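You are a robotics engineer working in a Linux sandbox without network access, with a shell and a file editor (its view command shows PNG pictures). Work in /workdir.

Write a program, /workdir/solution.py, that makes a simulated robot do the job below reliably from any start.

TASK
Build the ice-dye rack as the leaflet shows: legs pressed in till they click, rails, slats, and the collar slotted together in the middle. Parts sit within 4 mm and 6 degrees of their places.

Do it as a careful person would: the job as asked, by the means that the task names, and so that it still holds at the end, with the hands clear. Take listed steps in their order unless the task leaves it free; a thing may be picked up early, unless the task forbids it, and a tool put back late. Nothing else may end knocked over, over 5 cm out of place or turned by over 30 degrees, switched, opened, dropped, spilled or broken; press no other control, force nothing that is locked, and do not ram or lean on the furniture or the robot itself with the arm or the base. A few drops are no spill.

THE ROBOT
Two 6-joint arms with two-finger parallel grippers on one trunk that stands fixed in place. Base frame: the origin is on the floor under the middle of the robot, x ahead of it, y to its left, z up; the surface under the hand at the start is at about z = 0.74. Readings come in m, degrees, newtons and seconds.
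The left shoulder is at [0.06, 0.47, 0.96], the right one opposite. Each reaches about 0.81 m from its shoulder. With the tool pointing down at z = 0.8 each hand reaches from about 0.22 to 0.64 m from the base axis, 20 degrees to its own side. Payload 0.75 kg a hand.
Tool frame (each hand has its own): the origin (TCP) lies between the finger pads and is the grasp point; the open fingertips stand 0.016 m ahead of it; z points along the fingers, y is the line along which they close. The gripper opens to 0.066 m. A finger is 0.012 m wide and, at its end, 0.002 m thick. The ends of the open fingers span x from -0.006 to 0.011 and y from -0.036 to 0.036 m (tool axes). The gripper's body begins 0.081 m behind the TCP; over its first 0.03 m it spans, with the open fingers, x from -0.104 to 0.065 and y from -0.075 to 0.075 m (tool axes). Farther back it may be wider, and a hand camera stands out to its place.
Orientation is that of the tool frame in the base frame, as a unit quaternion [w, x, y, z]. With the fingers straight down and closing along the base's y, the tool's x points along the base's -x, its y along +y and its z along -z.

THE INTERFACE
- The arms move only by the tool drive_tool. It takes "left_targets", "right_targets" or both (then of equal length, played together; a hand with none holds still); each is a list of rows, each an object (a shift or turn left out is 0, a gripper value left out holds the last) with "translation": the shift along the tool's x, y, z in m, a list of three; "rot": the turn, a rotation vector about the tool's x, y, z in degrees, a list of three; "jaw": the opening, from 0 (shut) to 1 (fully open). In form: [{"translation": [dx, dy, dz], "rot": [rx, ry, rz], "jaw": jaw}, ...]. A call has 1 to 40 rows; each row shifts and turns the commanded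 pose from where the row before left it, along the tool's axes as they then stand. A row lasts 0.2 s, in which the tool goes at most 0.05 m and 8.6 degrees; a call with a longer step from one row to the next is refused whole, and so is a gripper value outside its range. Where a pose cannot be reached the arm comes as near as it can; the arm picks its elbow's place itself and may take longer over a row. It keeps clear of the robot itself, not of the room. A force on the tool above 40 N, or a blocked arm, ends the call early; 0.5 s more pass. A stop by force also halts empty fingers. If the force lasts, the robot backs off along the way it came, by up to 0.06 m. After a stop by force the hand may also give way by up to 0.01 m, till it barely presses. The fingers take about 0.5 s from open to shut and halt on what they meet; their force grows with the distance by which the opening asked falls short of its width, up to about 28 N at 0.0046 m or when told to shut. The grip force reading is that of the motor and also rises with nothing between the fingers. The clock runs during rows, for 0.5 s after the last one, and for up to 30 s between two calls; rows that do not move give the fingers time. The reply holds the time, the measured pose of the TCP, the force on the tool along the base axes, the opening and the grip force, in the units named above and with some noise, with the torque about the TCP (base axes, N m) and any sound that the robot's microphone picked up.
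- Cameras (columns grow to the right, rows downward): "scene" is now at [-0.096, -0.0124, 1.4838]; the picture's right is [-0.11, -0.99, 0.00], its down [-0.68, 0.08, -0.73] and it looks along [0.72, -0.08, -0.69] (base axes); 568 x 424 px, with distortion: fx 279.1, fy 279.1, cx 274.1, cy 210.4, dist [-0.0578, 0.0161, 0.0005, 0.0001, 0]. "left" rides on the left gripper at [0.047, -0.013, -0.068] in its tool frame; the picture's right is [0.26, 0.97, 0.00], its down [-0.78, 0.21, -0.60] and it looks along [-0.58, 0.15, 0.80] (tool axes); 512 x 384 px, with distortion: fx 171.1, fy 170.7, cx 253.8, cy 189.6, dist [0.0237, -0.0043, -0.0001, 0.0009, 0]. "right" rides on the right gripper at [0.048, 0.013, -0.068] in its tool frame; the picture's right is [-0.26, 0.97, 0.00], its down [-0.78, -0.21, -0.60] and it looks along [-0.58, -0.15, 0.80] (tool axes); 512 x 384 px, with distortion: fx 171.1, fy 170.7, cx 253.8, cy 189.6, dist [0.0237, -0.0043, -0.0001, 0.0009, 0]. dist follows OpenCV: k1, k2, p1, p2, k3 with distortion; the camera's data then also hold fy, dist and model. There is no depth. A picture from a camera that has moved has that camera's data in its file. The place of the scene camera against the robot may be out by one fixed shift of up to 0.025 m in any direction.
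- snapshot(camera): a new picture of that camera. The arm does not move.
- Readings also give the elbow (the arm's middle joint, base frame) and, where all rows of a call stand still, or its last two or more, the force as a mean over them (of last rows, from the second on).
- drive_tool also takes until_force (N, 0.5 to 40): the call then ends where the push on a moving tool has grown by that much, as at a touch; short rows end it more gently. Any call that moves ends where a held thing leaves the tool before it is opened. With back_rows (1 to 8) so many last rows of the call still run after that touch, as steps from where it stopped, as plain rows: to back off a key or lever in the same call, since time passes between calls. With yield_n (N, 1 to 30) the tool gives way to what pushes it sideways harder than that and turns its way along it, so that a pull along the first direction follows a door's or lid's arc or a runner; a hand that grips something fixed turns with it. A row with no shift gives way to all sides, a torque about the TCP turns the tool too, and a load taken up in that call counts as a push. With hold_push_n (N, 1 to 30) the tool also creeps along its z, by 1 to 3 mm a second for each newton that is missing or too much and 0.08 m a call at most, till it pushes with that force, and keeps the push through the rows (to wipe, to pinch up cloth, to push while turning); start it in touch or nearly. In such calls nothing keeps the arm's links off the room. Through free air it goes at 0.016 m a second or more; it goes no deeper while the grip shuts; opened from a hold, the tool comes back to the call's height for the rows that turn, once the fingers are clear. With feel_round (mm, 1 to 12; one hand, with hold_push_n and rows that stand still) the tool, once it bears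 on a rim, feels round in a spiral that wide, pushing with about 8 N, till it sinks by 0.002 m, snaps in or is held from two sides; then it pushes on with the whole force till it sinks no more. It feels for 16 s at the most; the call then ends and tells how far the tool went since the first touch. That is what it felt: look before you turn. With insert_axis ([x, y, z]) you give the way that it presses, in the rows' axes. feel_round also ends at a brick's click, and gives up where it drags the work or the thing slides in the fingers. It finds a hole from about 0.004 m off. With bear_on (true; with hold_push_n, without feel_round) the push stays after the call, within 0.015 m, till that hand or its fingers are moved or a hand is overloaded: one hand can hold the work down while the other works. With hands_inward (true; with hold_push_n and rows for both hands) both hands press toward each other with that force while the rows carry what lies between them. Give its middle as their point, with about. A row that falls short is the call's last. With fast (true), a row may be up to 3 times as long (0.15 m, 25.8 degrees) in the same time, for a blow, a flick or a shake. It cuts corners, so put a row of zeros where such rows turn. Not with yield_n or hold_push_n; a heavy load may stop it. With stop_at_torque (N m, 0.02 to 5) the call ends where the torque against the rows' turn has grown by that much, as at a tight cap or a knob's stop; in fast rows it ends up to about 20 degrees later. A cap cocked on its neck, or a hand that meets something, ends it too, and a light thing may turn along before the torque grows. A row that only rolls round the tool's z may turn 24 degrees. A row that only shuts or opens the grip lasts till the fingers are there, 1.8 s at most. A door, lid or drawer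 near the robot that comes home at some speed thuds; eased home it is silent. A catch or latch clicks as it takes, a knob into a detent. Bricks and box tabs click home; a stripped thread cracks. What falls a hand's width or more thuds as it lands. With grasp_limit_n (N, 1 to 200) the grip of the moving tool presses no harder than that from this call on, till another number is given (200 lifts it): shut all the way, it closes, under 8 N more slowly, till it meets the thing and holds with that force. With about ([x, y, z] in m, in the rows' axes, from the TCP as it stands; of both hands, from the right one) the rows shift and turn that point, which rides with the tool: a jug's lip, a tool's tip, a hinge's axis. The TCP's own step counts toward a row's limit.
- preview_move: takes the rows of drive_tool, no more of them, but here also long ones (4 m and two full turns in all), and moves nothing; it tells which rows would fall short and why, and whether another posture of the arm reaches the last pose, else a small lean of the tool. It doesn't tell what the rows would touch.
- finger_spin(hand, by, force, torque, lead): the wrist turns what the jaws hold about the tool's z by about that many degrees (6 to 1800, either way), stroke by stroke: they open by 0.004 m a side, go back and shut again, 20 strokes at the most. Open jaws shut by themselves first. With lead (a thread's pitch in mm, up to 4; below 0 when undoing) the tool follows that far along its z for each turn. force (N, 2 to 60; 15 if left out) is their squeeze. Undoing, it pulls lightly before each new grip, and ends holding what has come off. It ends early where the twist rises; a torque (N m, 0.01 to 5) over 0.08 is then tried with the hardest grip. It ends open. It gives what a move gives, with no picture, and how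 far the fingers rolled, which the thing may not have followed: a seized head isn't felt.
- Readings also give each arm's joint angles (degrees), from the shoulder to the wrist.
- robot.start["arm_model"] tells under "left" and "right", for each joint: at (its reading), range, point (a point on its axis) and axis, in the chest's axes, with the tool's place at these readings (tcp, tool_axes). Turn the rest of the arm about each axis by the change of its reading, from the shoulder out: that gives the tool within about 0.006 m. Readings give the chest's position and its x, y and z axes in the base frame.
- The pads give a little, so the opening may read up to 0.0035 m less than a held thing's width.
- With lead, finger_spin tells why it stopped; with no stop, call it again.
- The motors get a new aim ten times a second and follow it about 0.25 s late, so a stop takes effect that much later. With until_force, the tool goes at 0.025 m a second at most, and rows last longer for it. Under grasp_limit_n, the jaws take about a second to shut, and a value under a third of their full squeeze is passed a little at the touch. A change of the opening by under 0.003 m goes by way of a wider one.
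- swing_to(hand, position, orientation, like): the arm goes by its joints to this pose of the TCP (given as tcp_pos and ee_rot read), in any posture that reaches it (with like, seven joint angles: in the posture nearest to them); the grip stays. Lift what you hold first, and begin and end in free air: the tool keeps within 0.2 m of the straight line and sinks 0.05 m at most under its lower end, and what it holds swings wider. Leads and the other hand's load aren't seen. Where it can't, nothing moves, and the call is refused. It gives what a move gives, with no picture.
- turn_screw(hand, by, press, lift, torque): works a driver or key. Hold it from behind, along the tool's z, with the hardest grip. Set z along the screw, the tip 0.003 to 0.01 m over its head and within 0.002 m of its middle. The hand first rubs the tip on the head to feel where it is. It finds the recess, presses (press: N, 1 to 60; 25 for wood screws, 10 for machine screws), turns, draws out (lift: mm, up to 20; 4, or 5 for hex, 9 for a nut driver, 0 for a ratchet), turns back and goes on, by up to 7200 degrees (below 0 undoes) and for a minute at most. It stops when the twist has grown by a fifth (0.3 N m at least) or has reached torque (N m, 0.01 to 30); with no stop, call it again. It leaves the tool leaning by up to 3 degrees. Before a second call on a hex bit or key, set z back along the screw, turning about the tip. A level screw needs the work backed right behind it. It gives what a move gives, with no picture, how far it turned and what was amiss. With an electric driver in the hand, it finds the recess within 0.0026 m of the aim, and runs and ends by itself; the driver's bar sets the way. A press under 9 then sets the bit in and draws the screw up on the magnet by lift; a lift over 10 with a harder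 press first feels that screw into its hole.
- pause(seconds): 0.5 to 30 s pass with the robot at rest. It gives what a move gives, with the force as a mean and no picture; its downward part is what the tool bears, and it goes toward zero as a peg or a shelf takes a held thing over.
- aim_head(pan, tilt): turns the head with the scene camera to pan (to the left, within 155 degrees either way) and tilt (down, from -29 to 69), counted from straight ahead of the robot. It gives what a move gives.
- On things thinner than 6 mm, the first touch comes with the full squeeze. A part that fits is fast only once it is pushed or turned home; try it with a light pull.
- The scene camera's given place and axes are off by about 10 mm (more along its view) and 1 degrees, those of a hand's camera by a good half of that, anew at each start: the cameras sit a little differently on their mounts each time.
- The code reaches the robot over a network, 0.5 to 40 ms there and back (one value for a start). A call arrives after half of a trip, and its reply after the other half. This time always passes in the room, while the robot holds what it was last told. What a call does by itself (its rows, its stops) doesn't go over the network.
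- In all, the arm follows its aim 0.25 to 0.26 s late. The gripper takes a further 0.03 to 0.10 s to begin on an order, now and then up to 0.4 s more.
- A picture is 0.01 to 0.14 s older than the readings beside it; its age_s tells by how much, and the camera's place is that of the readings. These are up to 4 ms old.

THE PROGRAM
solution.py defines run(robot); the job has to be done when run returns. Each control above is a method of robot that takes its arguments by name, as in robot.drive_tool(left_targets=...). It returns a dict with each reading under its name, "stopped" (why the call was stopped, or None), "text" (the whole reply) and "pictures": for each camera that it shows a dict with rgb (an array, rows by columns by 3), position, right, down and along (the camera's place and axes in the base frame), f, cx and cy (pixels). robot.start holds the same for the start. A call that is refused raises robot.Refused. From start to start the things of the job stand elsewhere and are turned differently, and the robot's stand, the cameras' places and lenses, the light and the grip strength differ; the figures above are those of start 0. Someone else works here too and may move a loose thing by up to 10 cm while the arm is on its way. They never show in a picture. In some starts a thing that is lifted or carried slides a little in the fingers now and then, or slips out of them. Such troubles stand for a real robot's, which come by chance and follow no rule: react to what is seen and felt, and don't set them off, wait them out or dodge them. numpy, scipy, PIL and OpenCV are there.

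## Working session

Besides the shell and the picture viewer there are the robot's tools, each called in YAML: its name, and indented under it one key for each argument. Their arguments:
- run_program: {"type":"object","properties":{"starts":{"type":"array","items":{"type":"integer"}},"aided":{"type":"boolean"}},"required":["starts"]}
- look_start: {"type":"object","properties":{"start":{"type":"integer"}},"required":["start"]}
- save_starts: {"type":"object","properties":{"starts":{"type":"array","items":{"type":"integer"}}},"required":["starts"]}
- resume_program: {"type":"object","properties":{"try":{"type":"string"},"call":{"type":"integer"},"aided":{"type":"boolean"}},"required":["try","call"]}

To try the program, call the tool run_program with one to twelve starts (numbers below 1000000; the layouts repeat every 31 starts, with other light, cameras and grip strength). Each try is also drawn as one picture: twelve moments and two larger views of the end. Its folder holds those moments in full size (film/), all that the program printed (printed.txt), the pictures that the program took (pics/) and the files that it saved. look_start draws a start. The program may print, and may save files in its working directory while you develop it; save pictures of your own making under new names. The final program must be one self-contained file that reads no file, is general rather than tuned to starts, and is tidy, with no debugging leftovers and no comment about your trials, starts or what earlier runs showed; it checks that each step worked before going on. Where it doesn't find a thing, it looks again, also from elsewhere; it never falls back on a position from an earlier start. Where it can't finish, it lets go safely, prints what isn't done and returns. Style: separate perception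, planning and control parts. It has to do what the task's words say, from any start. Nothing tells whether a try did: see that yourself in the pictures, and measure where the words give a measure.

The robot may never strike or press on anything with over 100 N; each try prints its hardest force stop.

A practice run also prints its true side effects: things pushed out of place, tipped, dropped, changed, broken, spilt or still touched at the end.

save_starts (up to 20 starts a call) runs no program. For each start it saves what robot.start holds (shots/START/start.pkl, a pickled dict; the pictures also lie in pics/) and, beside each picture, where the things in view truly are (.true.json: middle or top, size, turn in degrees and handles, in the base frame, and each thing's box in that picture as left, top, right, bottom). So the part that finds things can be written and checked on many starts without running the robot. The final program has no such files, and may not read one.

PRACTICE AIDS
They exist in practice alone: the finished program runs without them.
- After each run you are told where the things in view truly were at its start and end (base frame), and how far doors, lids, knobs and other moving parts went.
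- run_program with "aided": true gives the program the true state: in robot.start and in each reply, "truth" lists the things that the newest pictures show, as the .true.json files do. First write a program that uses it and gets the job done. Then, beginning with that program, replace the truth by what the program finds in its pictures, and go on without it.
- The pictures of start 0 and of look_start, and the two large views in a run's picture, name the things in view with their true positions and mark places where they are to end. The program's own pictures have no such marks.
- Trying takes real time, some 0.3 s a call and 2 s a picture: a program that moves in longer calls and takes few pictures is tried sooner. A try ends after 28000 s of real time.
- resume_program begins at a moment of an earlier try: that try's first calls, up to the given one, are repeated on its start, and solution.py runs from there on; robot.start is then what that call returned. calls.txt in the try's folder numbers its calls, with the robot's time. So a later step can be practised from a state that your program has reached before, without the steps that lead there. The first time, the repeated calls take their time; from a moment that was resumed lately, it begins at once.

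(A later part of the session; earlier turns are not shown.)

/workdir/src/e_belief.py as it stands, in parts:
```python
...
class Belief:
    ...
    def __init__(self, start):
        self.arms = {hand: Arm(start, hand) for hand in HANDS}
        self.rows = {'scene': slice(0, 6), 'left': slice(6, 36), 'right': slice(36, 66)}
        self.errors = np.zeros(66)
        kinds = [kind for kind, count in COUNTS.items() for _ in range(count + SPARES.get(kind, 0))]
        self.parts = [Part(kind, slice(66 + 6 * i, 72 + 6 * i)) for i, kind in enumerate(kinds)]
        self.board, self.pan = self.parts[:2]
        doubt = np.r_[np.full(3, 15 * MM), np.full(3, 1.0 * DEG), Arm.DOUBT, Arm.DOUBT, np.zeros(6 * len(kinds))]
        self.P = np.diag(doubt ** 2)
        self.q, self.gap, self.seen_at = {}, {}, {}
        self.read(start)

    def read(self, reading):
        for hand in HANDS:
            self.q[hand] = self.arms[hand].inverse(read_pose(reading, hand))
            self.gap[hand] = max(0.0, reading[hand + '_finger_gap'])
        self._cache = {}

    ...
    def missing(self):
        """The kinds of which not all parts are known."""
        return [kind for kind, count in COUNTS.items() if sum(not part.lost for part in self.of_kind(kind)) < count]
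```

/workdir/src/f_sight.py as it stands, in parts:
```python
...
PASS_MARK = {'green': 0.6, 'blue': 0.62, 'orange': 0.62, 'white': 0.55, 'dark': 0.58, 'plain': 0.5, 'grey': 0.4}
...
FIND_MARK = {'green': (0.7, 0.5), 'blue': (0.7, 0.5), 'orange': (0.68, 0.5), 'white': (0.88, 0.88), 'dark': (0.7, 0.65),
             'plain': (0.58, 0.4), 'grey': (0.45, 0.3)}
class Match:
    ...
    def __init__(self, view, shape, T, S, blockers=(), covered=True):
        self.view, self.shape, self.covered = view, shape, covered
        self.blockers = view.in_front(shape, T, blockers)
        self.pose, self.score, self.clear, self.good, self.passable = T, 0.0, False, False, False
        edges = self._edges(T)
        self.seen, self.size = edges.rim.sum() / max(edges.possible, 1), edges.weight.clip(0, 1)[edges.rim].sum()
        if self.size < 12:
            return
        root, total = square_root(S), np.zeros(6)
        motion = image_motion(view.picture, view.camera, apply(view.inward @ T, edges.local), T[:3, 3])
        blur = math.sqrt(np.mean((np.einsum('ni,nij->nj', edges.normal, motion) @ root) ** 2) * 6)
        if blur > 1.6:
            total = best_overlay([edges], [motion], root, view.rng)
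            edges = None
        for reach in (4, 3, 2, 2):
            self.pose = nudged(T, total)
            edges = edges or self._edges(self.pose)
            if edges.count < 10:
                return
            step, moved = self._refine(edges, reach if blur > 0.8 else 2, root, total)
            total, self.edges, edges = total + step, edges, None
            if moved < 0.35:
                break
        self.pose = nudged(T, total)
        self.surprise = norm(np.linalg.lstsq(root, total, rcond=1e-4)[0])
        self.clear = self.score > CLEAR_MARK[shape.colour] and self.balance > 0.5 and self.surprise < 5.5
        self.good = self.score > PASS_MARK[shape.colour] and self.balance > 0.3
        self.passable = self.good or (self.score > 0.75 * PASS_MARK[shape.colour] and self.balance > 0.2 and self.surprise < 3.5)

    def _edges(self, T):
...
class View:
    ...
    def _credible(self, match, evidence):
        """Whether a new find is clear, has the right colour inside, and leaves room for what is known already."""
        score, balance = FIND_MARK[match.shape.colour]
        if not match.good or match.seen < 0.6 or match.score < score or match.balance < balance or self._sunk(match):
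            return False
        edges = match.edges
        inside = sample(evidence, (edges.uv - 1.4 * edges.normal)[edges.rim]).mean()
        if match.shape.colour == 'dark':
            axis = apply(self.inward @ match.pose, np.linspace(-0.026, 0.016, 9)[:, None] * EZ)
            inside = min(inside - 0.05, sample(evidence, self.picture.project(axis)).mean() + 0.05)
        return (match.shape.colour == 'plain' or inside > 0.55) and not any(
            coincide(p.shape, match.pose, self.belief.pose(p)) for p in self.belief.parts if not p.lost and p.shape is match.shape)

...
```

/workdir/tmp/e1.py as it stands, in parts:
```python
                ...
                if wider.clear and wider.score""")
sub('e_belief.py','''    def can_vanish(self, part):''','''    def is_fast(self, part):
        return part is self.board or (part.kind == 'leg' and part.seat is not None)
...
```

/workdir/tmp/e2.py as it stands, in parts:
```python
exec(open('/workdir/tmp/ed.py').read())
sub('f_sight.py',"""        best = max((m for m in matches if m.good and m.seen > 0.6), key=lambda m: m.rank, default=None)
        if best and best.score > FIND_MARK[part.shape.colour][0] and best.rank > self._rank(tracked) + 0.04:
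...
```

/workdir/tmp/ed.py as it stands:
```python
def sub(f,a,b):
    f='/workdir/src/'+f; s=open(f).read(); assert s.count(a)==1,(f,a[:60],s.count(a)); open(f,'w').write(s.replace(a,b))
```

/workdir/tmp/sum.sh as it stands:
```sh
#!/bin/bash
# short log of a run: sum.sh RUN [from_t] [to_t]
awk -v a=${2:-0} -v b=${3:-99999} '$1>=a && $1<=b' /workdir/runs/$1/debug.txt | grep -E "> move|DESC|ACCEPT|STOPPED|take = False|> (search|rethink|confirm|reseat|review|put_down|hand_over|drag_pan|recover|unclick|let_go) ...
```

```bash
cd /workdir; cat > tmp/e3.py <<'E'
exec(open('/workdir/tmp/ed.py').read())
sub('f_sight.py',"""        self.passable = self.good or (self.score > 0.75 * PASS_MARK[shape.colour] and self.balance > 0.2 and self.surprise < 3.5)
""","""        fair = self.score > 0.75 * PASS_MARK[shape.colour] and self.balance > 0.2 and self.surprise < 3.5
        mirrors_its_ground = shape.colour == 'dark' and self.score > 0.3 and self.surprise < 2
        self.passable = self.good or fair or mirrors_its_ground
""")
sub('f_sight.py',"""        score, balance = FIND_MARK[match.shape.colour]
""","""        score, balance = np.array(FIND_MARK[match.shape.colour]) - 0.06 * self.belief.vain_searches
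""")
sub('e_belief.py',"""        self.q, self.gap, self.seen_at = {}, {}, {}
""","""        self.q, self.gap, self.seen_at = {}, {}, {}
        self.vain_searches = 0
""")
E
cat tmp/ed.py; grep -n vain_searches src/*.py; cat src/g_plan.py | sed -n 1,260p
```

```text
def sub(f,a,b):
    f='/workdir/src/'+f; s=open(f).read(); assert s.count(a)==1,(f,a[:60],s.count(a)); open(f,'w').write(s.replace(a,b))
src/j_job.py:21:        self.vain_searches = self.pan_moves = 0
src/j_job.py:97:                for hand, T in views and [views[self.rng.integers(len(views)) if self.vain_searches or elusive else 0]]:
src/j_job.py:103:        self.vain_searches += bool(belief.missing())
src/j_job.py:104:        return not (belief.pan.lost or belief.board.lost) or self.vain_searches < self.SEARCHES
src/j_job.py:108:        self.vain_searches += 1
src/j_job.py:109:        if self.vain_searches > self.SEARCHES:


# ======================================================================================
# Planning, part 1: where the parts belong, and the ways to hold them
# ======================================================================================
class Seat:
    """A place T for a part, in the frame of base: the pan, or None for the room.

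    The part is free above the height entry and guided below the height guided; step counts as on the leaflet.
    """
    PLAY = {'leg': (0.25, 0.25, 0.3, 0.4, 0.4, 90), 'rail': (0.5, 0.5, 0.3, 1.0, 0.2, 0.3), 'slat': (90, 0.4, 0.3, 1.0, 0.3, 0.3),
            'long wall': (90, 90, 0.4, 1.0, 0.3, 90), 'short wall': (90, 90, 0.5, 1.5, 0.5, 90)}

    def __init__(self, kind, T, base=None, step=0, entry=0.0, guided=0.0):
        self.kind, self.T, self.base, self.step, self.entry, self.guided = kind, T, base, step, entry, guided

    def grip(self):
        """How closely the seat fixes its part, as an information matrix in the frame of base."""
        play = np.array(self.PLAY[self.kind])
        return np.linalg.inv(spread(play[:3], play[3:], self.T[:3, :3]))

    def nearest(self, T):
        """Of the seated poses that look alike, the one that is turned most like T."""
        return min(self.T @ symmetries(self.kind), key=lambda seated: norm(difference(seated, T)[3:]))


def leaflet_seats(pan):
    steps = [('leg', itertools.product((-105, 105), (-68, 68)), 29.5, 0, 13.4, 9),
             ('rail', [(0, -68), (0, 68)], 60.7, 0, 12.3, 7),
             ('slat', [(36 * k, 0) for k in range(-2, 3)], 69.7, 90, 8, 7),
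             ('long wall', [(0, -46), (0, 46)], 95.7, 0, 0, 0),
             ('short wall', [(-66, 0), (66, 0)], 95.7, 90, 40, 11)]
    return [Seat(kind, flat_pose(x * MM, y * MM, z * MM, yaw * DEG), pan, step, entry * MM, guided * MM)
            for step, (kind, places, z, yaw, entry, guided) in enumerate(steps, 2) for x, y in places]


@functools.lru_cache(maxsize=None)
def symmetries(kind):
    """The turns that leave a part looking the same."""
    return np.array([flat_pose(0, 0, 0, a * DEG) for a in range(0, 360, 15 if kind == 'leg' else 180)])


class Grasp:
    """The tool's pose T in a part's frame, the direction it comes from, and the width between the fingers in mm.

    Fingers that close from a start askew to T turn the part square to themselves. Each of the slacks
    is an opening beyond the width, with its price.
    """

    def __init__(self, T, approach, width, cost=0.0, slacks=((22, 0.0), (11, 0.3)), start=None):
        self.T, self.approach, self.width, self.cost, self.slacks = T, approach, width, cost, slacks
        self.start = T if start is None else start

    def askew(self, angle):
        """The same grasp, begun with the tool rolled about the part's length."""
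        pivot = apply(self.T, (0.002, 0, 0.008))
        start = pose(pivot, rot(EX * angle)) @ pose(-pivot) @ self.T
        return Grasp(self.T, self.approach, self.width, self.cost + 0.8 + 2 * abs(angle), self.slacks, start)


def grasp_family(approach, closing, width, depth, sites, cost=0.0, **options):
    """Grasps through each site at several leans, with the fingertips' lowest corner depth mm beyond the site."""
    upright = np.array([cross(closing, approach), closing, approach]).T
    for site, lean in itertools.product(sites, np.arange(-45, 46, 15) * DEG):
        R = upright @ rot(EY * lean)
        advance = (depth - 8 * abs(math.sin(lean))) / math.cos(lean)
        origin = np.array(site) + R @ (-2, 0, advance - 16)
        off_centre = norm(np.array(site) - approach * (site @ approach)) / 70
        yield Grasp(pose(origin * MM, R), approach, width, cost + 0.6 * (lean / (45 * DEG)) ** 2 + 0.7 * off_centre ** 2, **options)


@functools.lru_cache(maxsize=None)
def grasps_for(kind):
    """Every grasp that can set a kind of part down, for each side that it may rest on."""
    def along(places, z=0.0):
        return [np.array([x, 0, z]) for x in sorted({sign * x for x in places for sign in (1, -1)})]

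    families = {
        'leg': [(-EZ, EY, 18, 13, [EZ * 8]), (EX, EY, 18, 6.5, [EZ * z for z in (-24, -12, 0, 12)])],
        'slat': [(-EZ, EY, 12, 4, along((0, 20, 40, 52)))],
        'rail': [(-EZ, EY, 18, 4, along((0, 18, 36, 54, 72), -4)), (EZ, EY, 18, 6, along((18, 54))),
                 (EY, EZ, 22, 6, along((18, 54)))],
        'long wall': [(-EZ, EY, 10, 10, along((0, 20, 40), 8)), (EZ, EY, 10, 10, along((0, 45), -8)),
                      (EY, EZ, 40, 3, along((0, 22, 44)))],
        'short wall': [(-EZ, EY, 10, 8, along((0, 15, 30, 58), 10)), (EZ, EY, 10, 10, along((0, 25), -8)),
                       (EY, EZ, 40, 3, along((0, 24)))],
        'pan': [(-EZ, EY, 2.4, 6, [np.array([x, 98.6, 4]) for x in (-60, -30, 0, 30, 60)]),
                (-EZ, EX, 2.4, 6, [np.array([133.5, y, 4]) for y in (-30, 0, 30)])]}
    return [grasp for family in families[kind] for grasp in grasp_family(*family)]


@functools.lru_cache(maxsize=None)
def picks_for(kind):
    """Adds the grasps for parts that lie across the line of reach and far out: askew, or by a wall's end tooth."""
    grasps = list(grasps_for(kind))
    if kind not in ('leg', 'pan'):
        grasps += [grasp.askew(angle * DEG) for grasp in grasps_for(kind) for angle in (-30, -15, 15, 30)
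                   if grasp.approach[2] and grasp.T[:3, 2] @ grasp.approach > 0.8]
    if kind in ('long wall', 'short wall'):
        width, middle, up = (18.35, 80.8, 1) if kind == 'long wall' else (16.35, 59.8, -1)
        sites = [np.array([x, 0, z * up]) for x in (-middle, middle) for z in (10, 14, 17, 21)]
        teeth = grasp_family(EY, EX, width, 3.5, sites, 1.0, slacks=((7, 0.0),))
        grasps += [grasp for grasp in teeth if distance(make_fingers(width + 7), grasp.T, SHAPES[kind], np.eye(4)) > MM]
    return grasps


# ======================================================================================
# Planning, part 2: reach, clearance, and the choice of hands and grasps
# ======================================================================================
HOVER = 45 * MM
SHORTFALL = collections.defaultdict(lambda: 4.5 * MM, slat=7.5 * MM, rail=7 * MM)  # how much too shallow a grasp may be
HANDOVER_COST, RELAY_COST, DRAG_COST = 2.0, 2.0, 1.5


class Way:
    """One way for a hand to hold a part at a pose: the grasp, the symmetry it is turned by, the room around it."""

    def __init__(self, hand, grasp, symmetry, cost, opening=0.0):
        self.hand, self.grasp, self.symmetry, self.cost, self.opening = hand, grasp, symmetry, cost, opening

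    def tool(self, T):
        return T @ self.symmetry @ self.grasp.T

    def backed_off(self, T, gap):
        """The open hand, gap short of the grasp."""
        return T @ self.symmetry @ self.grasp.start @ pose(-gap * self.grasp.approach @ self.grasp.T[:3, :3])


class Spot:
    """All ways for one hand to hold a part that rests at T. Clearance is worked out only when asked for.

    To pick the part the hand comes straight down; to place it, it also has to reach lift higher.
    """

    def __init__(self, planner, hand, part, T, grasps, lift=None):
        self.planner, self.hand, self.part, self.T, self.grasps = planner, hand, part, T, grasps
        self.turns = symmetries(part.kind)
        frames = T @ self.turns
        held = frames[None] @ np.array([g.T for g in grasps])[:, None]
        self.tools = tools = frames[None] @ np.array([g.start for g in grasps])[:, None] if lift is None else held
        raised = tools + pose(EZ * (lift or 0.01)) - np.eye(4)
        down = np.array([g.approach for g in grasps]) @ frames[:, 2, :3].T < -0.85 if lift is None else tools[..., 2, 2] < -0.58
        self.costs = np.maximum(planner.strain(hand, tools), planner.strain(hand, raised))
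        self.costs[~down | (np.abs(held[..., 2, 1]) > (0.14 if part.kind == 'leg' else 0.5))] = np.inf
        self.bounds, self.known = self.costs.min(1), {}

    def best(self, index):
        """The cheapest clear way with that grasp, or None."""
        if index not in self.known:
            best, grasp = None, self.grasps[index]
            for turn in np.argsort(self.costs[index]):
                cost = self.costs[index, turn]
                if not cost < (best.cost if best else np.inf):
                    break
                for extra, price in grasp.slacks:
                    room = self.planner.room(self.tools[index, turn], min(66, grasp.width + extra), self.part)
                    total = cost + price + 1.5 * ramp(room, 8 * MM, 1.5 * MM)
                    if room > 1.5 * MM and total < (best.cost if best else np.inf):
                        best = Way(self.hand, grasp, self.turns[turn], total, min(66, grasp.width + extra))
                    if room > 8 * MM:
                        break
            self.known[index] = best
        return self.known[index]


class Held:
    """Stands in for a Spot once the part is in the hand: there is just the one grasp."""

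    def __init__(self, hand, grasp):
        self.hand, self.grasps, self.bounds = hand, [grasp], np.zeros(1)

    def best(self, index):
        return Way(self.hand, self.grasps[index], np.eye(4), 0.0)


class Plan:
    """Pick by one way and place by another; with a handover, the part meets the taker at the pose meeting."""

    def __init__(self, cost, part=None, seat=None, pick=None, place=None, taker=None, meeting=None):
        self.cost, self.part, self.seat = cost, part, seat
        self.pick, self.place, self.taker, self.meeting = pick, place, taker, meeting


NO_PLAN = Plan(np.inf)


def cheapest(plans):
    return min(plans, key=lambda plan: plan.cost, default=NO_PLAN)


class Planner:
    SPINE = np.array([[0.002, 0, 0.008, 1], [0, 0, -0.03, 1], [0, 0, -0.105, 1], [0, 0, -0.2, 1]])
    GIRTH = np.array([0.008, 0.026, 0.07, 0.045])

    def __init__(self, belief, gone=(), filled=()):
        """It can suppose that some parts are gone, and that some seats are filled."""
        self.belief, self.gone, self.filled = belief, gone, filled
        self.mishaps = collections.Counter()

    def strain(self, hand, tools):
        """How awkward tool poses are for an arm; infinite where it can't take them."""
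        arm = self.belief.arms[hand]
        q = arm.rough_reading(tools, self.belief.error(hand))
        outward = np.sin(q[..., 1] + arm.UPPER_LEAN) * np.sin(q[..., 0]) * arm.links[0] * np.sign(arm.shoulder[1])
        cost = (ramp(q[..., 2], 62 * DEG, 31 * DEG) ** 2 + ramp(q[..., 4], 35 * DEG, 18 * DEG)
                + 0.3 * (q[..., 3] / math.pi) ** 2 + 0.3 * (q[..., 5] / math.pi) ** 4
                + (hand == 'left') * 3 * ramp(outward, -0.02, 0.02))
        leeway, gap = np.minimum(q - arm.limits[:, 0], arm.limits[:, 1] - q).min(-1), arm.body_gap(q)
        possible = (q[..., 2] > 31 * DEG) & (q[..., 4] > 18 * DEG) & (leeway > 1.5 * DEG) & (gap > 4 * MM)
        return np.where(possible, cost + 1.5 * ramp(leeway, 7 * DEG, 1.5 * DEG) + 1.5 * ramp(gap, 25 * MM, 4 * MM), np.inf)

    def gap_to_things(self, shape, T, without, beyond, give=6 * MM):
        """The gap between a shape and everything on the table. The table and the board count as lower by give."""
        belief = self.belief
        lowest = float((shape.wire @ T[2, :3]).min() + T[2, 3])
        gap = min(beyond, lowest - TABLE + give)
        bodies = [(part.shape, belief.pose(part), 0) for part in belief.things() if part not in (*without, *self.gone)]
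        bodies += [(SHAPES[seat.kind], self.goal(seat), 0) for seat in self.filled]
        if not belief.board.lost:
            board = belief.pose(belief.board)
            bodies += [(belief.board.shape, shifted(board, -EZ * give), 0), (FITTINGS, board, 3 * MM), (LEAFLET, board, -10 * MM)]
        for other, placed, grace in bodies:
            if lowest - (other.corners @ placed[2, :3]).max() - placed[2, 3] < beyond:
                gap = min(gap, distance(shape, T, other, placed, beyond - min(grace, 0)) + grace)
        return gap

    def room(self, tool, opening, part):
        return self.gap_to_things(make_gripper(round(opening)), tool, [part], 9 * MM, SHORTFALL[part.kind] + 2 * MM)

    def goal(self, seat):
        """Where a part has to go. A short wall goes where the long walls' slots really are."""
        T, slots = self.belief.pose(seat.base) @ seat.T, self.slots(seat)
        if len(slots) == 2:
            a, b = sorted(slots.values(), key=lambda slot: slot[0])
            return T @ flat_pose(*(a + b)[:2] / 2, 0, math.atan2(b[1] - a[1], b[0] - a[0]))
        return T

    def slots(self, seat):
        """For a short wall's seat: where in its frame each long wall has its slot."""
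        walls = [wall for wall in self.belief.of_kind('long wall') if wall.seat and seat.base and seat.kind == 'short wall']
        return {wall: min((apply(inv(seat.T) @ wall.local, EX * x) for x in (-0.066, 0.066)), key=norm) for wall in walls}

    def off_seat(self, part, seat):
        """The distance and the angle between a part and its seat."""
        own = inv(self.belief.pose(seat.base) @ seat.T) @ self.belief.pose(part)
        if part.kind == 'leg':
            return norm(own[:3, 3]), angle_between(own[:3, 2], EZ)
        sides = [pose(R=rot(EX * k * math.pi / 2)) for k in range(4 if part.kind == 'slat' else 1)]
        return norm(own[:3, 3]), min(norm(rotvec((own @ side @ turn)[:3, :3])) for side in sides for turn in symmetries(part.kind))

    def can_ease(self, part, seat):
        """Whether a part is so near its seat that it can be slid there without being lifted out."""
        x, y, z = apply(inv(self.belief.pose(seat.base) @ seat.T), self.belief.pose(part)[:3, 3]) / MM
        along, across, above = {'slat': (20, 1.8, 3.5), 'long wall': (12, 8, 4), 'short wall': (10, 10, 17)}.get(part.kind, (0, 0, 0))
        return not part.lost and abs(x) < along and abs(y) < across and abs(z) < above and self.off_seat(part, seat)[1] < 9 * DEG

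    def over_pan(self, part):
        centre = apply(inv(self.belief.pose(self.belief.pan)), self.belief.pose(part)[:3, 3])
        return (np.abs(centre[:2]) < self.belief.pan.shape.half[:2]).all()
```

```bash
cd /workdir; cat src/g_plan.py | sed -n 260,520p
```

```text
    def spots(self, part, T=None):
        return [Spot(self, hand, part, self.belief.pose(part) if T is None else T, picks_for(part.kind)) for hand in HANDS]

    def choose(self, parts, seat):
        """The cheapest plan that brings one of the parts to the seat, or nearer to it."""
        sources, best = {part: self.spots(part) for part in parts}, NO_PLAN
        for method, worth_trying in ((self.direct, 0), (self.transfer, HANDOVER_COST), (self.relay, RELAY_COST + 2), (self.detour, 9)):
            for part in parts:
                if best.cost > worth_trying:
                    plan = copy.copy(method(part, sources[part], seat))
                    plan.cost += (part.sightings < 2) + 2 * self.covered(part)
                    best = cheapest([best, plan])
        return best

    def covered(self, part):
        """Whether another loose part lies on this one."""
        T = self.belief.pose(part)
        return any(distance(part.shape, shifted(T, EZ * 0.01), other.shape, self.belief.pose(other)) < -2 * MM
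                   for other in self.belief.loose() if self.belief.pose(other)[2, 3] > T[2, 3] + 3 * MM)

    def easiest_pick(self, part):
        """A clear way to take a part, or None."""
        options = [(spot.bounds[i] + spot.grasps[i].cost, spot, i) for spot in self.spots(part) for i in np.flatnonzero(np.isfinite(spot.bounds))]
        return next(filter(None, (spot.best(i) for _, spot, i in sorted(options, key=lambda option: option[0]))), None)

    def make_room(self, part):
        """A plan that takes away a loose part that keeps the hands from this one."""
        belief = self.belief
        others = [other for other in belief.loose() if other is not part]
        way = Planner(belief, gone=others).easiest_pick(part)
        if not way:
            return NO_PLAN
        hand, T = make_gripper(round(way.opening)), way.backed_off(belief.pose(part), 0)
        return cheapest(self.aside(other, self.spots(other), belief.pose(other)[:2, 3], [apply(T, hand.wire)])
                        for other in others if distance(hand, T, other.shape, belief.pose(other)) < 5 * MM)

    def shut_in(self, seats):
        """The loose parts that no hand could take any more once the seats before theirs are filled."""
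        loose = self.belief.loose()
        steps = {seat.kind: seat.step for seat in seats}
        return [part for part in loose if part.kind in steps and not
                Planner(self.belief, loose, [seat for seat in seats if seat.step < steps[part.kind]]).easiest_pick(part)]

    def direct(self, part, sources, seat):
        """The cheapest plan in which one hand takes the part from one of the sources to the seat."""
        best = NO_PLAN
        for source in sources:
            target = Spot(self, source.hand, part, self.goal(seat), source.grasps, seat.entry + 0.008)
            prices = np.array([g.cost + self.mishaps[part, g] for g in source.grasps])
            bounds = source.bounds + target.bounds + prices
            for index in np.argsort(bounds):
                if not bounds[index] < best.cost:
                    break
                place = target.best(index)
                pick = place and source.best(index)
                if pick and pick.cost + place.cost + prices[index] < best.cost:
                    best = Plan(pick.cost + place.cost + prices[index], part, seat, pick, place)
        return best

    def transfer(self, part, sources, seat):
        """As direct, or by way of the other hand."""
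        best = self.direct(part, sources, seat)
        for source in sources:
            if best.cost > HANDOVER_COST:
                target = Spot(self, OTHER[source.hand], part, self.goal(seat), grasps_for(part.kind), seat.entry + 0.008)
                best = self._by_handover(part, source, target, seat, best)
        return best

    def relay(self, part, sources, seat, method=None):
        """A plan that stands the part where a new grasp takes it on to the seat; its cost is that of both moves."""
        places = self.free_places(part, np.eye(3), (0.38, self.goal(seat)[1, 3] / 2))
        return self._by_way_of(places, part, sources, seat, method or self.direct, self.direct)

    def detour(self, part, sources, seat):
        """As relay, but the part changes hands on the way there, or is laid down on any side and changes hands later."""
        near = 0.40, math.copysign(0.28, self.belief.pose(part)[1, 3])
        laid = [self._by_way_of(self.free_places(part, R, near), part, sources, seat, self.direct, self.transfer) for R in RESTING[part.kind]]
        return cheapest(laid + [self.relay(part, sources, seat, self.transfer)])

    def _by_way_of(self, places, part, sources, seat, there, onward):
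        best, least = NO_PLAN, RELAY_COST + HANDOVER_COST * (self.transfer in (there, onward))
        for price, place in itertools.islice(places, 14):
            if least + 2 * price > best.cost - 1.5 * (least > RELAY_COST):
                break
            first = there(part, sources, place)
            if RELAY_COST + price + first.cost < best.cost:
                first.cost += RELAY_COST + price + onward(part, self.spots(part, place.T), seat).cost
                best = cheapest([best, first])
        return best

    def aside(self, part, sources, near, keep_out=()):
        """A plan that sets the part down on the board close to near, upright if that can be."""
        keep_out = [apply(self.belief.pose(self.belief.pan), self.belief.pan.shape.corners), *keep_out]
        for R in RESTING[part.kind]:
            best = NO_PLAN
            for price, place in itertools.islice(self.free_places(part, R, near, keep_out), 25):
                if price > best.cost:
                    break
                plan = self.direct(part, sources, place)
                if price + plan.cost < best.cost:
                    best = Plan(price + plan.cost, part, place, plan.pick, plan.place)
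            if best.pick:
                return best
        return NO_PLAN

    def free_places(self, part, R, near, keep_out=()):
        """Prices and seats, cheapest first, at which the part, turned by R, rests on the board or in the pan."""
        belief, cell, origin = self.belief, 0.004, np.array([0.1, -0.8])
        board, pan = belief.pose(belief.board), belief.pose(belief.pan)

        def cover(outlines):
            mask = np.zeros((400, 200), np.uint8)
            for points in outlines:
                cv2.fillConvexPoly(mask, cv2.convexHull(np.round((points[:, :2] - origin) / cell).astype(np.int32)), 1)
            return mask

        def depth(mask, points):
            return sample(cv2.distanceTransform(mask, cv2.DIST_L2, 3), (points - origin) / cell) * cell

        outlines = [apply(board, hull) for hull in FITTINGS.hulls + LEAFLET.hulls] + [apply(pan, hull) for hull in belief.pan.shape.hulls[:-1]]
        outlines += [apply(belief.pose(p), p.shape.corners) for p in belief.things() if p not in (part, belief.pan)]
        length, width, height = np.abs(R) @ part.shape.half
        x, y, yaw = (a.ravel() for a in np.meshgrid(np.arange(0.25, 0.72, 0.012), np.arange(-0.56, 0.5, 0.012),
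                                                    np.arange(0, 180, 15 if length > width else 180) * DEG))
        centres = np.c_[x, y]
        spines = centres[:, None] + np.c_[np.cos(yaw), np.sin(yaw)][:, None] * np.linspace(-1, 1, 9)[:, None] * (length - width)
        clear = depth(1 - cover(outlines + list(keep_out)), spines).min(1) - width
        borne = depth(cover([apply(board, belief.board.shape.corners)]), spines[:, 1:-1]).min(1) > width + 0.006
        prices = 1.5 * ramp(clear, 0.035, 0.012) + 2 * np.linalg.norm(centres - near, axis=1)
        prices[~borne | (clear < 0.012)] = np.inf
        while np.isfinite(prices.min()):
            i = prices.argmin()
            in_pan = (np.abs(apply(inv(pan), (x[i], y[i], pan[2, 3]))) < belief.pan.shape.half).all()
            floor = pan[2, 3] + PAN_FLOOR if in_pan else pan[2, 3] - belief.pan.shape.half[2]
            yield prices[i], Seat(part.kind, flat_pose(x[i], y[i], floor + height, yaw[i]) @ pose(R=R))
            prices[(np.linalg.norm(centres - centres[i], axis=1) < 0.04) & (np.abs(wrap(2 * (yaw - yaw[i]))) < 70 * DEG)] = np.inf

    def in_the_way(self, T):
        """The loose parts that the pan would sweep up on its way to T."""
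        belief = self.belief
        stations = [blend(belief.pose(belief.pan), T, share) for share in (0.25, 0.5, 0.75, 1)]
        return [part for part in belief.loose()
                if min(distance(part.shape, belief.pose(part), belief.pan.shape, at) for at in stations) < 8 * MM]

    def pan_place(self, seats):
        """Where on the board the pan should stand so that the arms reach its open seats with ease."""
        belief, pan = self.belief, self.belief.pan
        now, board = belief.pose(pan), belief.pose(belief.board)
        supply = {kind: 'left' if sum(belief.pose(p)[1, 3] for p in belief.loose(kind)) > 0 else 'right' for kind in COUNTS}

        def effort(T, seat):
            part, grasps = belief.of_kind(seat.kind)[0], grasps_for(seat.kind)[:7 if seat.kind == 'leg' else None]
            prices = np.array([grasp.cost for grasp in grasps])
            return min(8, *((Spot(self, hand, part, T @ seat.T, grasps, seat.entry + 0.008).bounds + prices).min()
                            + 1.2 * (hand != supply[seat.kind]) for hand in HANDS))

        best = sum(effort(now, seat) for seat in seats), now
        for shift in itertools.product(np.arange(-0.18, 0.1, 0.02), np.arange(-0.12, 0.13, 0.015), [0]):
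            T = shifted(now, shift)
            on_board = (np.abs(apply(inv(board) @ T, pan.shape.corners)[:, :2]) < belief.board.shape.half[:2] + 0.008).all()
            if on_board and T[0, 3] < 0.52 and all(distance(pan.shape, blend(now, T, share), FITTINGS, board) > least
                                                  for share, least in ((1, 6 * MM), (0.5, 0))):
                cost = DRAG_COST + 8 * norm(shift) + len(self.in_the_way(T)) * 0.7 + sum(effort(T, seat) for seat in seats)
                best = min(best, (cost, T), key=lambda item: item[0])
        return best[1]

    def _by_handover(self, part, source, target, seat, best):
        givers, takers = np.flatnonzero(np.isfinite(source.bounds)), np.flatnonzero(np.isfinite(target.bounds))
        if not len(givers) or not len(takers):
            return best
        turns = symmetries(part.kind)
        a = (np.array([source.grasps[i].T for i in givers]) @ self.SPINE.T)[:, :3]
        b = (turns[None] @ np.array([target.grasps[i].T for i in takers])[:, None] @ self.SPINE.T)[..., :3, :]
        apart = np.linalg.norm(a[:, None, None, :, :, None] - b[None, :, :, :, None, :], axis=3)
        apart = (apart - self.GIRTH[:, None] - self.GIRTH).min((-1, -2))
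        prices = [np.array([spot.bounds[i] + spot.grasps[i].cost + self.mishaps[part, spot.grasps[i]] for i in rows])
                  for spot, rows in ((source, givers), (target, takers))]
        bounds = HANDOVER_COST + prices[0][:, None, None] + prices[1][None, :, None] + 1.5 * ramp(apart, 0.04, 0.0)
        bounds[apart < -0.006] = np.inf
        checks = 0
        for flat in np.argsort(bounds, axis=None):
            i, j, k = np.unravel_index(flat, bounds.shape)
            if not bounds[i, j, k] < best.cost or checks > 250:
                break
            pick = source.best(givers[i])
            place = pick and target.best(takers[j])
            if not place:
                continue
            cost = bounds[i, j, k] + pick.cost - source.bounds[givers[i]] + place.cost - target.bounds[takers[j]]
            taker = Way(target.hand, place.grasp, turns[k], 0.0, place.grasp.width + 20)
            if cost < best.cost:
                checks += 1
                price, meeting = self._meeting(part, pick, taker)
                if cost + price < best.cost:
                    best = Plan(cost + price, part, seat, pick, place, taker, meeting)
        return best

    def _meeting(self, part, giver, taker):
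        """The price and the pose of the best place in the air at which both hands can hold the part."""
        held, coming = giver.grasp.T, taker.tool(np.eye(4))
        side = unit(held[:3, 2] - coming[:3, 2]) * (-1 if giver.hand == 'left' else 1)
        common = held[:3, 2] + coming[:3, 2]
        common = unit(common if norm(common) > 0.05 else cross(side, held[:3, 1] + 0.01))
        if norm(cross(side, common)) < 0.9:
            return np.inf, None
        frame = np.array([cross(side, -common), side, -common])
        poses = np.array([pose((x, 0, 0.97), rot(EY * -pitch * DEG) @ frame) for x in (0.34, 0.4) for pitch in (0, 25, 50, 75)])
        backed = taker.backed_off(np.eye(4), HOVER)
        costs = self.strain(giver.hand, poses @ held) + np.maximum(*(self.strain(taker.hand, poses @ T) for T in (coming, backed)))
        if not np.isfinite(costs.min()):
            return np.inf, None
        shapes = make_gripper(round(giver.grasp.width + 20)), make_gripper(round(taker.opening))
        leaving = shifted(held, -HOVER / 2 * giver.grasp.approach)
        gap = min(distance(shapes[0], A, shapes[1], B, 0.03)
                  for A, B in ((held, coming), (held, blend(coming, backed, 0.5)), (leaving, coming)))
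        return (np.inf if gap < 7 * MM else costs.min() + 1.5 * ramp(gap, 0.025, 0.007)), poses[costs.argmin()]

    def viewpoints(self, point, reach):
        """Hands and tool poses whose camera looks at a point from reach away: the easiest, then unlike ones."""
        options = []
        for hand, turn, pitch in itertools.product(HANDS, (0, -60, 60), (-15, 0, 15, 30)):
            arm = self.belief.arms[hand]
            heading = math.atan2(*(point - arm.shoulder)[1::-1]) + turn * DEG
            R = rot(EZ * heading) @ rot(EY * -pitch * DEG) @ TOOL_DOWN
            camera = pose(R=R) @ arm.mount
            T = pose(point - camera[:3, 2] * reach - camera[:3, 3], R)
            options.append([float(self.strain(hand, T)) + (pitch + 15) / 40 + abs(turn) / 300, hand, T, heading])
        while True:
            best = min(options, key=lambda option: option[0])
            if not np.isfinite(best[0]):
                return
            if self.gap_to_things(make_gripper(66), best[2], [], 0.03) > 0.025:
                yield best[1], best[2]
                for option in options:
                    option[0] += 1.5 * ramp(abs(wrap(option[3] - best[3])), 70 * DEG, 0)
            best[0] = np.inf

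    def route(self, hand, q_goal):
        """Joint readings that lead a hand and its load to q_goal, raised on the way as far as needed."""
        belief = self.belief
        arm, q_now, error = belief.arms[hand], belief.q[hand], belief.error(hand)
        bodies = [(make_gripper(2 * round(belief.gap[hand] / MM / 2)), np.eye(4))]
        bodies += [(part.shape, part.local) for part in belief.parts if part.parent == hand and not part.lost]
        other = make_gripper(66), belief.pose(OTHER[hand])
        count = int(np.clip(np.abs(q_goal - q_now).max() / (6 * DEG), 3, 16))
        best = np.inf, None
        for lift in np.array([0, 3, 6, 10, 14, 19, 25]) * DEG:
            corners = [arm.raised(q_now, lift), arm.raised(q_goal, lift)]
            cost = lift / DEG * 0.01
            for q in np.linspace(*corners, count + 1)[1:-1]:
                tool = arm.true_pose(q, error)[0]
                gap = min(min(self.gap_to_things(shape, tool @ T, [], 0.03), distance(shape, tool @ T, *other, 0.03))
                          for shape, T in bodies)
                cost += ramp(gap, 0.028, -0.01) ** 2 * 5
                if cost > best[0]:
                    break
            best = min(best, (cost, corners * int(lift > 0) + [q_goal]), key=lambda item: item[0])
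            if best[0] < lift / DEG * 0.01 + 0.03:
                break
        return best[1]
```

```bash
cd /workdir; cat >> tmp/e3.py <<'E'
sub('j_job.py',"        self.vain_searches = self.pan_moves = 0\n","        self.pan_moves = 0\n")
sub('j_job.py',"if self.vain_searches or elusive","if belief.vain_searches or elusive")
sub('j_job.py',"""        self.vain_searches += bool(belief.missing())
        return not (belief.pan.lost or belief.board.lost) or self.vain_searches < self.SEARCHES
""","""        belief.vain_searches = belief.vain_searches + 1 if belief.missing() else 0
        return not (belief.pan.lost or belief.board.lost) or belief.vain_searches < self.SEARCHES
""")
sub('j_job.py',"""        self.vain_searches += 1
        if self.vain_searches > self.SEARCHES:
            return False
""","""        self.rethinks += 1
        if self.rethinks > self.SEARCHES:
            return False
""")
sub('j_job.py',"        self.pan_moves = 0\n","        self.pan_moves = self.rethinks = 0\n")
sub('f_sight.py',"- 0.06 * self.belief.vain_searches","- 0.05 * min(3, self.belief.vain_searches)")
E
python tmp/e3.py && ./mk.sh src/z_debug.py && time timeout 550 python tmp/mock.py 0.07 20 5 9 2>&1 | tail -8
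```

```text
20 Not done: 1 x leg, 2 x rail, 5 x slat, 2 x long wall, 2 x short wall
   sim 157 s, cpu 30 s
5 The rack is built.
   sim 827 s, cpu 113 s
9 The rack is built.
   sim 707 s, cpu 13 s
real	2m36.199s
user	2m31.904s
sys	0m0.451s
```

```bash
cd /workdir; cat tmp/mock.py; ls tmp/mock* -d; ls -t tmp | head
```

```text
# kinematic mock of the robot: exercises the job logic only.  usage: mock.py TROUBLE LAYOUT...
import sys; _argv=sys.argv; sys.argv=['x']
exec(open('/workdir/tmp/p1.py').read())
os.makedirs('/workdir/tmp/mockrun',exist_ok=True); os.chdir('/workdir/tmp/mockrun')
TROUBLE=float(_argv[1])
class Refused(Exception): pass
class FakeMatch: good=True; clear=True; seen=1.0; score=0.9
class FakeView:
    def __init__(s,parts): s.matches={p:FakeMatch() for p in parts if p.local is not None and not p.lost}
class Robot:
    Refused=Refused
    def __init__(s,layout):
        s.start=pickle.load(open(f'/workdir/shots/{layout}/start.pkl','rb')); s.truth=truth_belief(layout); s.t=0; s.gap={h:0.066 for h in HANDS}
        s.rng=np.random.default_rng(layout); s.hidden=[]; s.first=True; s.snapped=set()
    def aim_head(s,**k): pass
    def snapshot(s,camera): return {'pictures':{camera:{'rgb':np.zeros((4,4,3))}}}
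    def swing_to(s,hand,position,orientation,like): assert len(like)==7; return s.drive_tool(**{hand+'_targets':[{}]})
    def drive_tool(s,**k):
        B=Dbg.b; b=B.belief; r={'stopped':None,'text':''}; s.t+=0.5+0.2*max(map(len,k.values())); r['t']=s.t
        for key,rows in k.items():
            assert 1<=len(rows)<=40
            h=key.split('_')[0]
            for row in rows:
                assert norm(row.get('translation',0))<=0.05 and norm(row.get('rot',0))<=8.6
                if 'jaw' in row:
                    assert 0<=row['jaw']<=1
                    s.gap[h]=row['jaw']*0.066
                    if row['jaw']==0 and s.rng.random()>TROUBLE: s.gap[h]=(s.way.grasp.width-1.5)*MM
        held=b.held()
        if held and s.rng.random()<TROUBLE/10:
            s.gap[held.parent]=0; r['stopped']='slip'
            pl=next(B.planner.free_places(held,RESTING[held.kind][s.rng.integers(len(RESTING[held.kind]))],b.pose(held)[:2,3]))[1]
            s.hidden.append((held.kind,pl.T))
        elif s.rng.random()<TROUBLE/50: r['stopped']='force'
        for h in HANDS:
            T=b.arms[h].forward(B.motion.goal[h]); x,y,z,w=Rotation.from_matrix(T[:3,:3]).as_quat()
            r[h+'_tcp_pos']=T[:3,3]; r[h+'_ee_rot']=[w,x,y,z]; r[h+'_finger_gap']=s.gap[h]; r[h+'_ft_force']=[0,0,0]; r[h+'_joint angles']=[0]*7
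        if held and held.kind=='leg' and any(B.planner.off_seat(held,x)[0]<0.003 for x in B.seats[:4]): r['heard']='snap'
        return r
def fake_study(self,camera,data,parts,search=()):
    b,R=self.belief,self.robot
    if R.first:
        R.first=False
        for p,t in zip(b.parts,R.truth.parts):
            if t.local is not None: b.put(p,t.local,spread(1,0.3)); p.lost=False; p.sightings=3
    for kind,T in list(R.hidden):
        if kind in search and R.rng.random()<0.6:
            p=next(p for p in b.of_kind(kind) if p.lost); b.put(p,T,spread(1,0.3)); p.lost=False; p.seat=None; R.hidden=[x for x in R.hidden if x[1] is not T]
    for p in parts[:2]:
        if p.parent is b.pan and p.kind!='leg' and R.rng.random()<TROUBLE: b.shift(p,shifted(b.pose(p),EX*0.005))
    return FakeView(parts)
Eyes.study=fake_study
_mis=Belief.mislay
def mis(self,part):
    if part.parent not in HANDS: Dbg.b.robot.hidden.append((part.kind,self.pose(part)))
    _mis(self,part)
Belief.mislay=mis
_take=Skills.take
def take(self,part,way): self.motion.robot.way=way; return _take(self,part,way)
Skills.take=take
exec(compile(open('/workdir/src/z_debug.py').read().replace("pickle.dump((state(b)","0 and pickle.dump((state(b)").replace("pickle.dump({k:v","0 and pickle.dump({k:v"),'z_debug','exec'))
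for layout in map(int,_argv[2:]):
    Dbg.t=0; CAP=3000; Dbg.f=open(f'debug{layout}.txt','w',buffering=1); t=time.time(); R=Robot(layout); print(layout,end=' ',flush=True); run(R); print('   sim %.0f s, cpu %.0f s'%(R.t,time.time()-t),flush=True)
tmp/mock.py
tmp/mockrun
mockrun
e3.py
w5.py
w4a.pkl
w4b.pkl
w4.py
a.png
e2.py
mock.py
sum.sh
```

```bash
cd /workdir; grep -v "steer\|grip\|look" tmp/mockrun/debug20.txt | tail -32 | cut -c1-190
```

```text
 153.4   19  > move plan cinf None None -> None None
 153.4   19  < move = False
 153.4   19  > rethink
 153.4   19   > inspect le18
 154.5   19   > search
 154.5   19   < search = True
 154.5   19  < rethink = True
 154.5   21  < pan_place (seat(leg 105 -68) seat(rail 0 -68) seat(rail 0 68) seat(slat -72 0) seat(slat -36 0) seat(slat 0 0) seat(slat 36 0) seat(slat 72 0) seat(long wall 0 -46) seat(long 
 154.5   23  > move plan cinf None None -> None None
 154.5   23  < move = False
 154.5   24  > move plan cinf None None -> None None
 154.5   24  < move = False
 154.5   24  > move plan cinf None None -> None None
 154.5   24  < move = False
 154.5   24  > rethink
 154.5   24   > inspect le18
 155.6   24   > search
 155.6   24   < search = True
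 155.6   24  < rethink = True
 155.6   26  < pan_place (seat(leg 105 -68) seat(rail 0 -68) seat(rail 0 68) seat(slat -72 0) seat(slat -36 0) seat(slat 0 0) seat(slat 36 0) seat(slat 72 0) seat(long wall 0 -46) seat(long 
 155.6   28  > move plan cinf None None -> None None
 155.6   28  < move = False
 155.6   29  > move plan cinf None None -> None None
 155.6   29  < move = False
 155.6   29  > move plan cinf None None -> None None
 155.6   29  < move = False
 155.6   29  > rethink
 155.6   29  < rethink = False
 155.6   29  > finish
 157.3   29  END le17 seat(leg -105 68) [-0.  0.  0.]
 157.3   29  END le19 seat(leg 105 68) [ 0.  0. -0.]
 157.3   29  END le20 seat(leg -105 -68) [ 0. -0. -0.]
```

```bash
cd /workdir; grep -v "steer\|grip\|look" tmp/mockrun/debug20.txt | grep -E "move|mislay|STOPPED|search|take|drag|pan_place" | head -40 | cut -c1-220; cat tmp/top.py | head -30; tmp/sum.sh 022_start82 0 400 | head -40
```

```text
   0.0    1   ANCHOR left adrift moved [ 0. -0.  0.]
   0.0    1   ANCHOR right adrift moved [0. 0. 0.]
  14.0    1   > search
  14.0    1   < search = True
  14.0    3  < pan_place (seat(leg -105 -68) seat(leg -105 68) seat(leg 105 -68) seat(leg 105 68) seat(rail 0 -68) seat(rail 0 68) seat(slat -72 0) seat(slat -36 0) seat(slat 0 0) seat(slat 36 0) seat(slat 72 0) seat(lon
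  14.0    4  > move plan c0.0 le18 r[site [ 2.  0. 11.] lean 0 open 40 c0.0] -> r[site [ 2.  0. 11.] lean 0 open 40 c0.0] seat(leg -105 68)
  14.0    4   > take le18 r[site [ 2.  0. 11.] lean 0 open 40 c0.0]
  21.2    4   < take = True
  22.9    4   STOPPED slip
  26.7    4  > search
  26.7    4   ANCHOR right adrift moved [0. 0. 0.]
  28.9    4  < search = True
  28.9    6  > move plan cinf None None -> None None
  28.9    6  < move = False
  28.9    6  > move plan c0.0 le17 r[site [ 2.  0. 11.] lean 0 open 40 c0.0] -> r[site [ 2.  0. 11.] lean 0 open 40 c0.0] seat(leg -105 68)
  28.9    6   > take le17 r[site [ 2.  0. 11.] lean 0 open 40 c0.0]
  35.7    6   < take = True
  50.3    6     bear 4 moved [0. 0. 0.] F [0 0 0]
  54.1    6  < move = True
  54.1    8  > move plan cinf None None -> None None
  54.1    8  < move = False
  54.1    8  > move plan c0.5 le19 r[site [-1.1  0.  13.9] lean -30 open 40 c0.0] -> r[site [-1.1  0.  13.9] lean -30 open 40 c0.2] seat(leg 105 68)
  54.1    8   > take le19 r[site [-1.1  0.  13.9] lean -30 open 40 c0.0]
  63.3    8   < take = True
  68.5    8     ANCHOR right adrift moved [0. 0. 0.]
  79.8    8     bear 4 moved [0. 0. 0.] F [0 0 0]
  83.4    8  < move = True
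  83.4   10  > move plan cinf None None -> None None
  83.4   10  < move = False
  83.4   10  > move plan c3.9 le20 r[site [-11.5   0.  -25. ] lean -15 open 40 c0.0] HANDOVER -> l[site [-9.1  0.  23.9] lean 45 open 40 c0.0] seat(leg -105 -68)
  83.4   10   > take le20 r[site [-11.5   0.  -25. ] lean -15 open 40 c0.0]
  92.6   10   < take = True
 100.3   10     > take le20 l[site [-9.1  0.  23.9] lean 45 open 38 c0.0]
 100.3   10      ANCHOR left adrift moved [0. 0. 0.]
 111.6   11     < take = False
 116.7   11     > take le20 l[site [-1.1  0.  13.9] lean -30 open 38 c0.0]
 124.9   11     < take = True
 129.8   11     ANCHOR right adrift moved [0. 0. 0.]
 146.9   11  < move = True
 146.9   13  > move plan cinf None None -> None None
import sys; _a=sys.argv; sys.argv=['x']
exec(open('/workdir/tmp/p1.py').read())
COL={'pan':(150,150,150),'leg':(0,0,0),'rail':(0,150,0),'slat':(180,180,100),'long wall':(255,0,0),'short wall':(0,120,255)}
def draw(b,S=420,extra=()):
    img=np.full((int(0.68*S),int(1.15*S),3),255,np.uint8)
    px=lambda P:np.round(np.c_[(0.52-P[:,1])*S,(0.86-P[:,0])*S]).astype(np.int32)
    B=b.pose(b.board)
    cv2.polylines(img,[cv2.convexHull(px(apply(B,b.board.shape.corners)))],True,(200,200,200))
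    for h in FITTINGS.hulls+LEAFLET.hulls: cv2.polylines(img,[cv2.convexHull(px(apply(B,h)))],True,(200,100,200))
    for p in b.things():
        for h in p.shape.hulls: cv2.polylines(img,[cv2.convexHull(px(apply(b.pose(p),h)))],True,COL[p.kind])
    for sy in (0.47,-0.47):
        for r in (0.597,0.735): cv2.circle(img,tuple(px(np.array([[0.06,sy]]))[0].tolist()),int(r*S),(220,220,220))
    return img
if __name__=='__main__' and _a[0].endswith('top.py'):
    ims=[]
    for s in map(int,_a[1:]):
        im=draw(truth_belief(s)); cv2.putText(im,str(s),(5,20),0,0.7,(0,0,255),2); ims.append(im)
    while len(ims)%3: ims.append(ims[0]*0+255)
    cv2.imwrite('/workdir/tmp/a.png',np.vstack([np.hstack(ims[i:i+3]) for i in range(0,len(ims),3)]))
44 > search
44 MOVE c0.0 le19 r 0 -> r 0 seat(leg -105 68)
75 D True h -0.1 beside 1.0 ['snap']
79 ACCEPT? le19 [-0.   0.2  0. ] 0.2 mm 0.3 deg
79 MOVE c0.7 le20 r 45 -> r 45 seat(leg 105 68)
107 D True h 0.3 beside 0.5 ['snap']
111 ACCEPT? le20 [-0.   0.  -0.1] 0.1 mm 0.1 deg
111 MOVE c0.0 le18 r 0 -> r 0 seat(leg -105 -68)
138 D True h -0.9 beside 0.6 ['snap']
142 ACCEPT? le18 [ 0.  0. -0.] 0.0 mm 0.1 deg
142 > search
144 MOVE c3.8 le17 r -15 -> r -15 seat(leg 394 -284)
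173 MOVE c0.8 le17 r 45 -> r 45 seat(leg 105 -68)
202 D True h 0.5 beside 1.2 ['snap']
206 ACCEPT? le17 [ 0.  0. -0.] 0.0 mm 0.1 deg
206 > search
211 > review 3
217 > search
219 > review 3
226 > search
228 > review 3
234 > search
236 > review 3
244 > search
245 > review 3
252 > search
254 > review 3
260 > search
262 > review 3
269 > search
271 > review 3
278 > search
280 > review 3
286 > search
288 > review 3
295 > search
297 > review 3
303 > search
306 > review 3
313 > search
```

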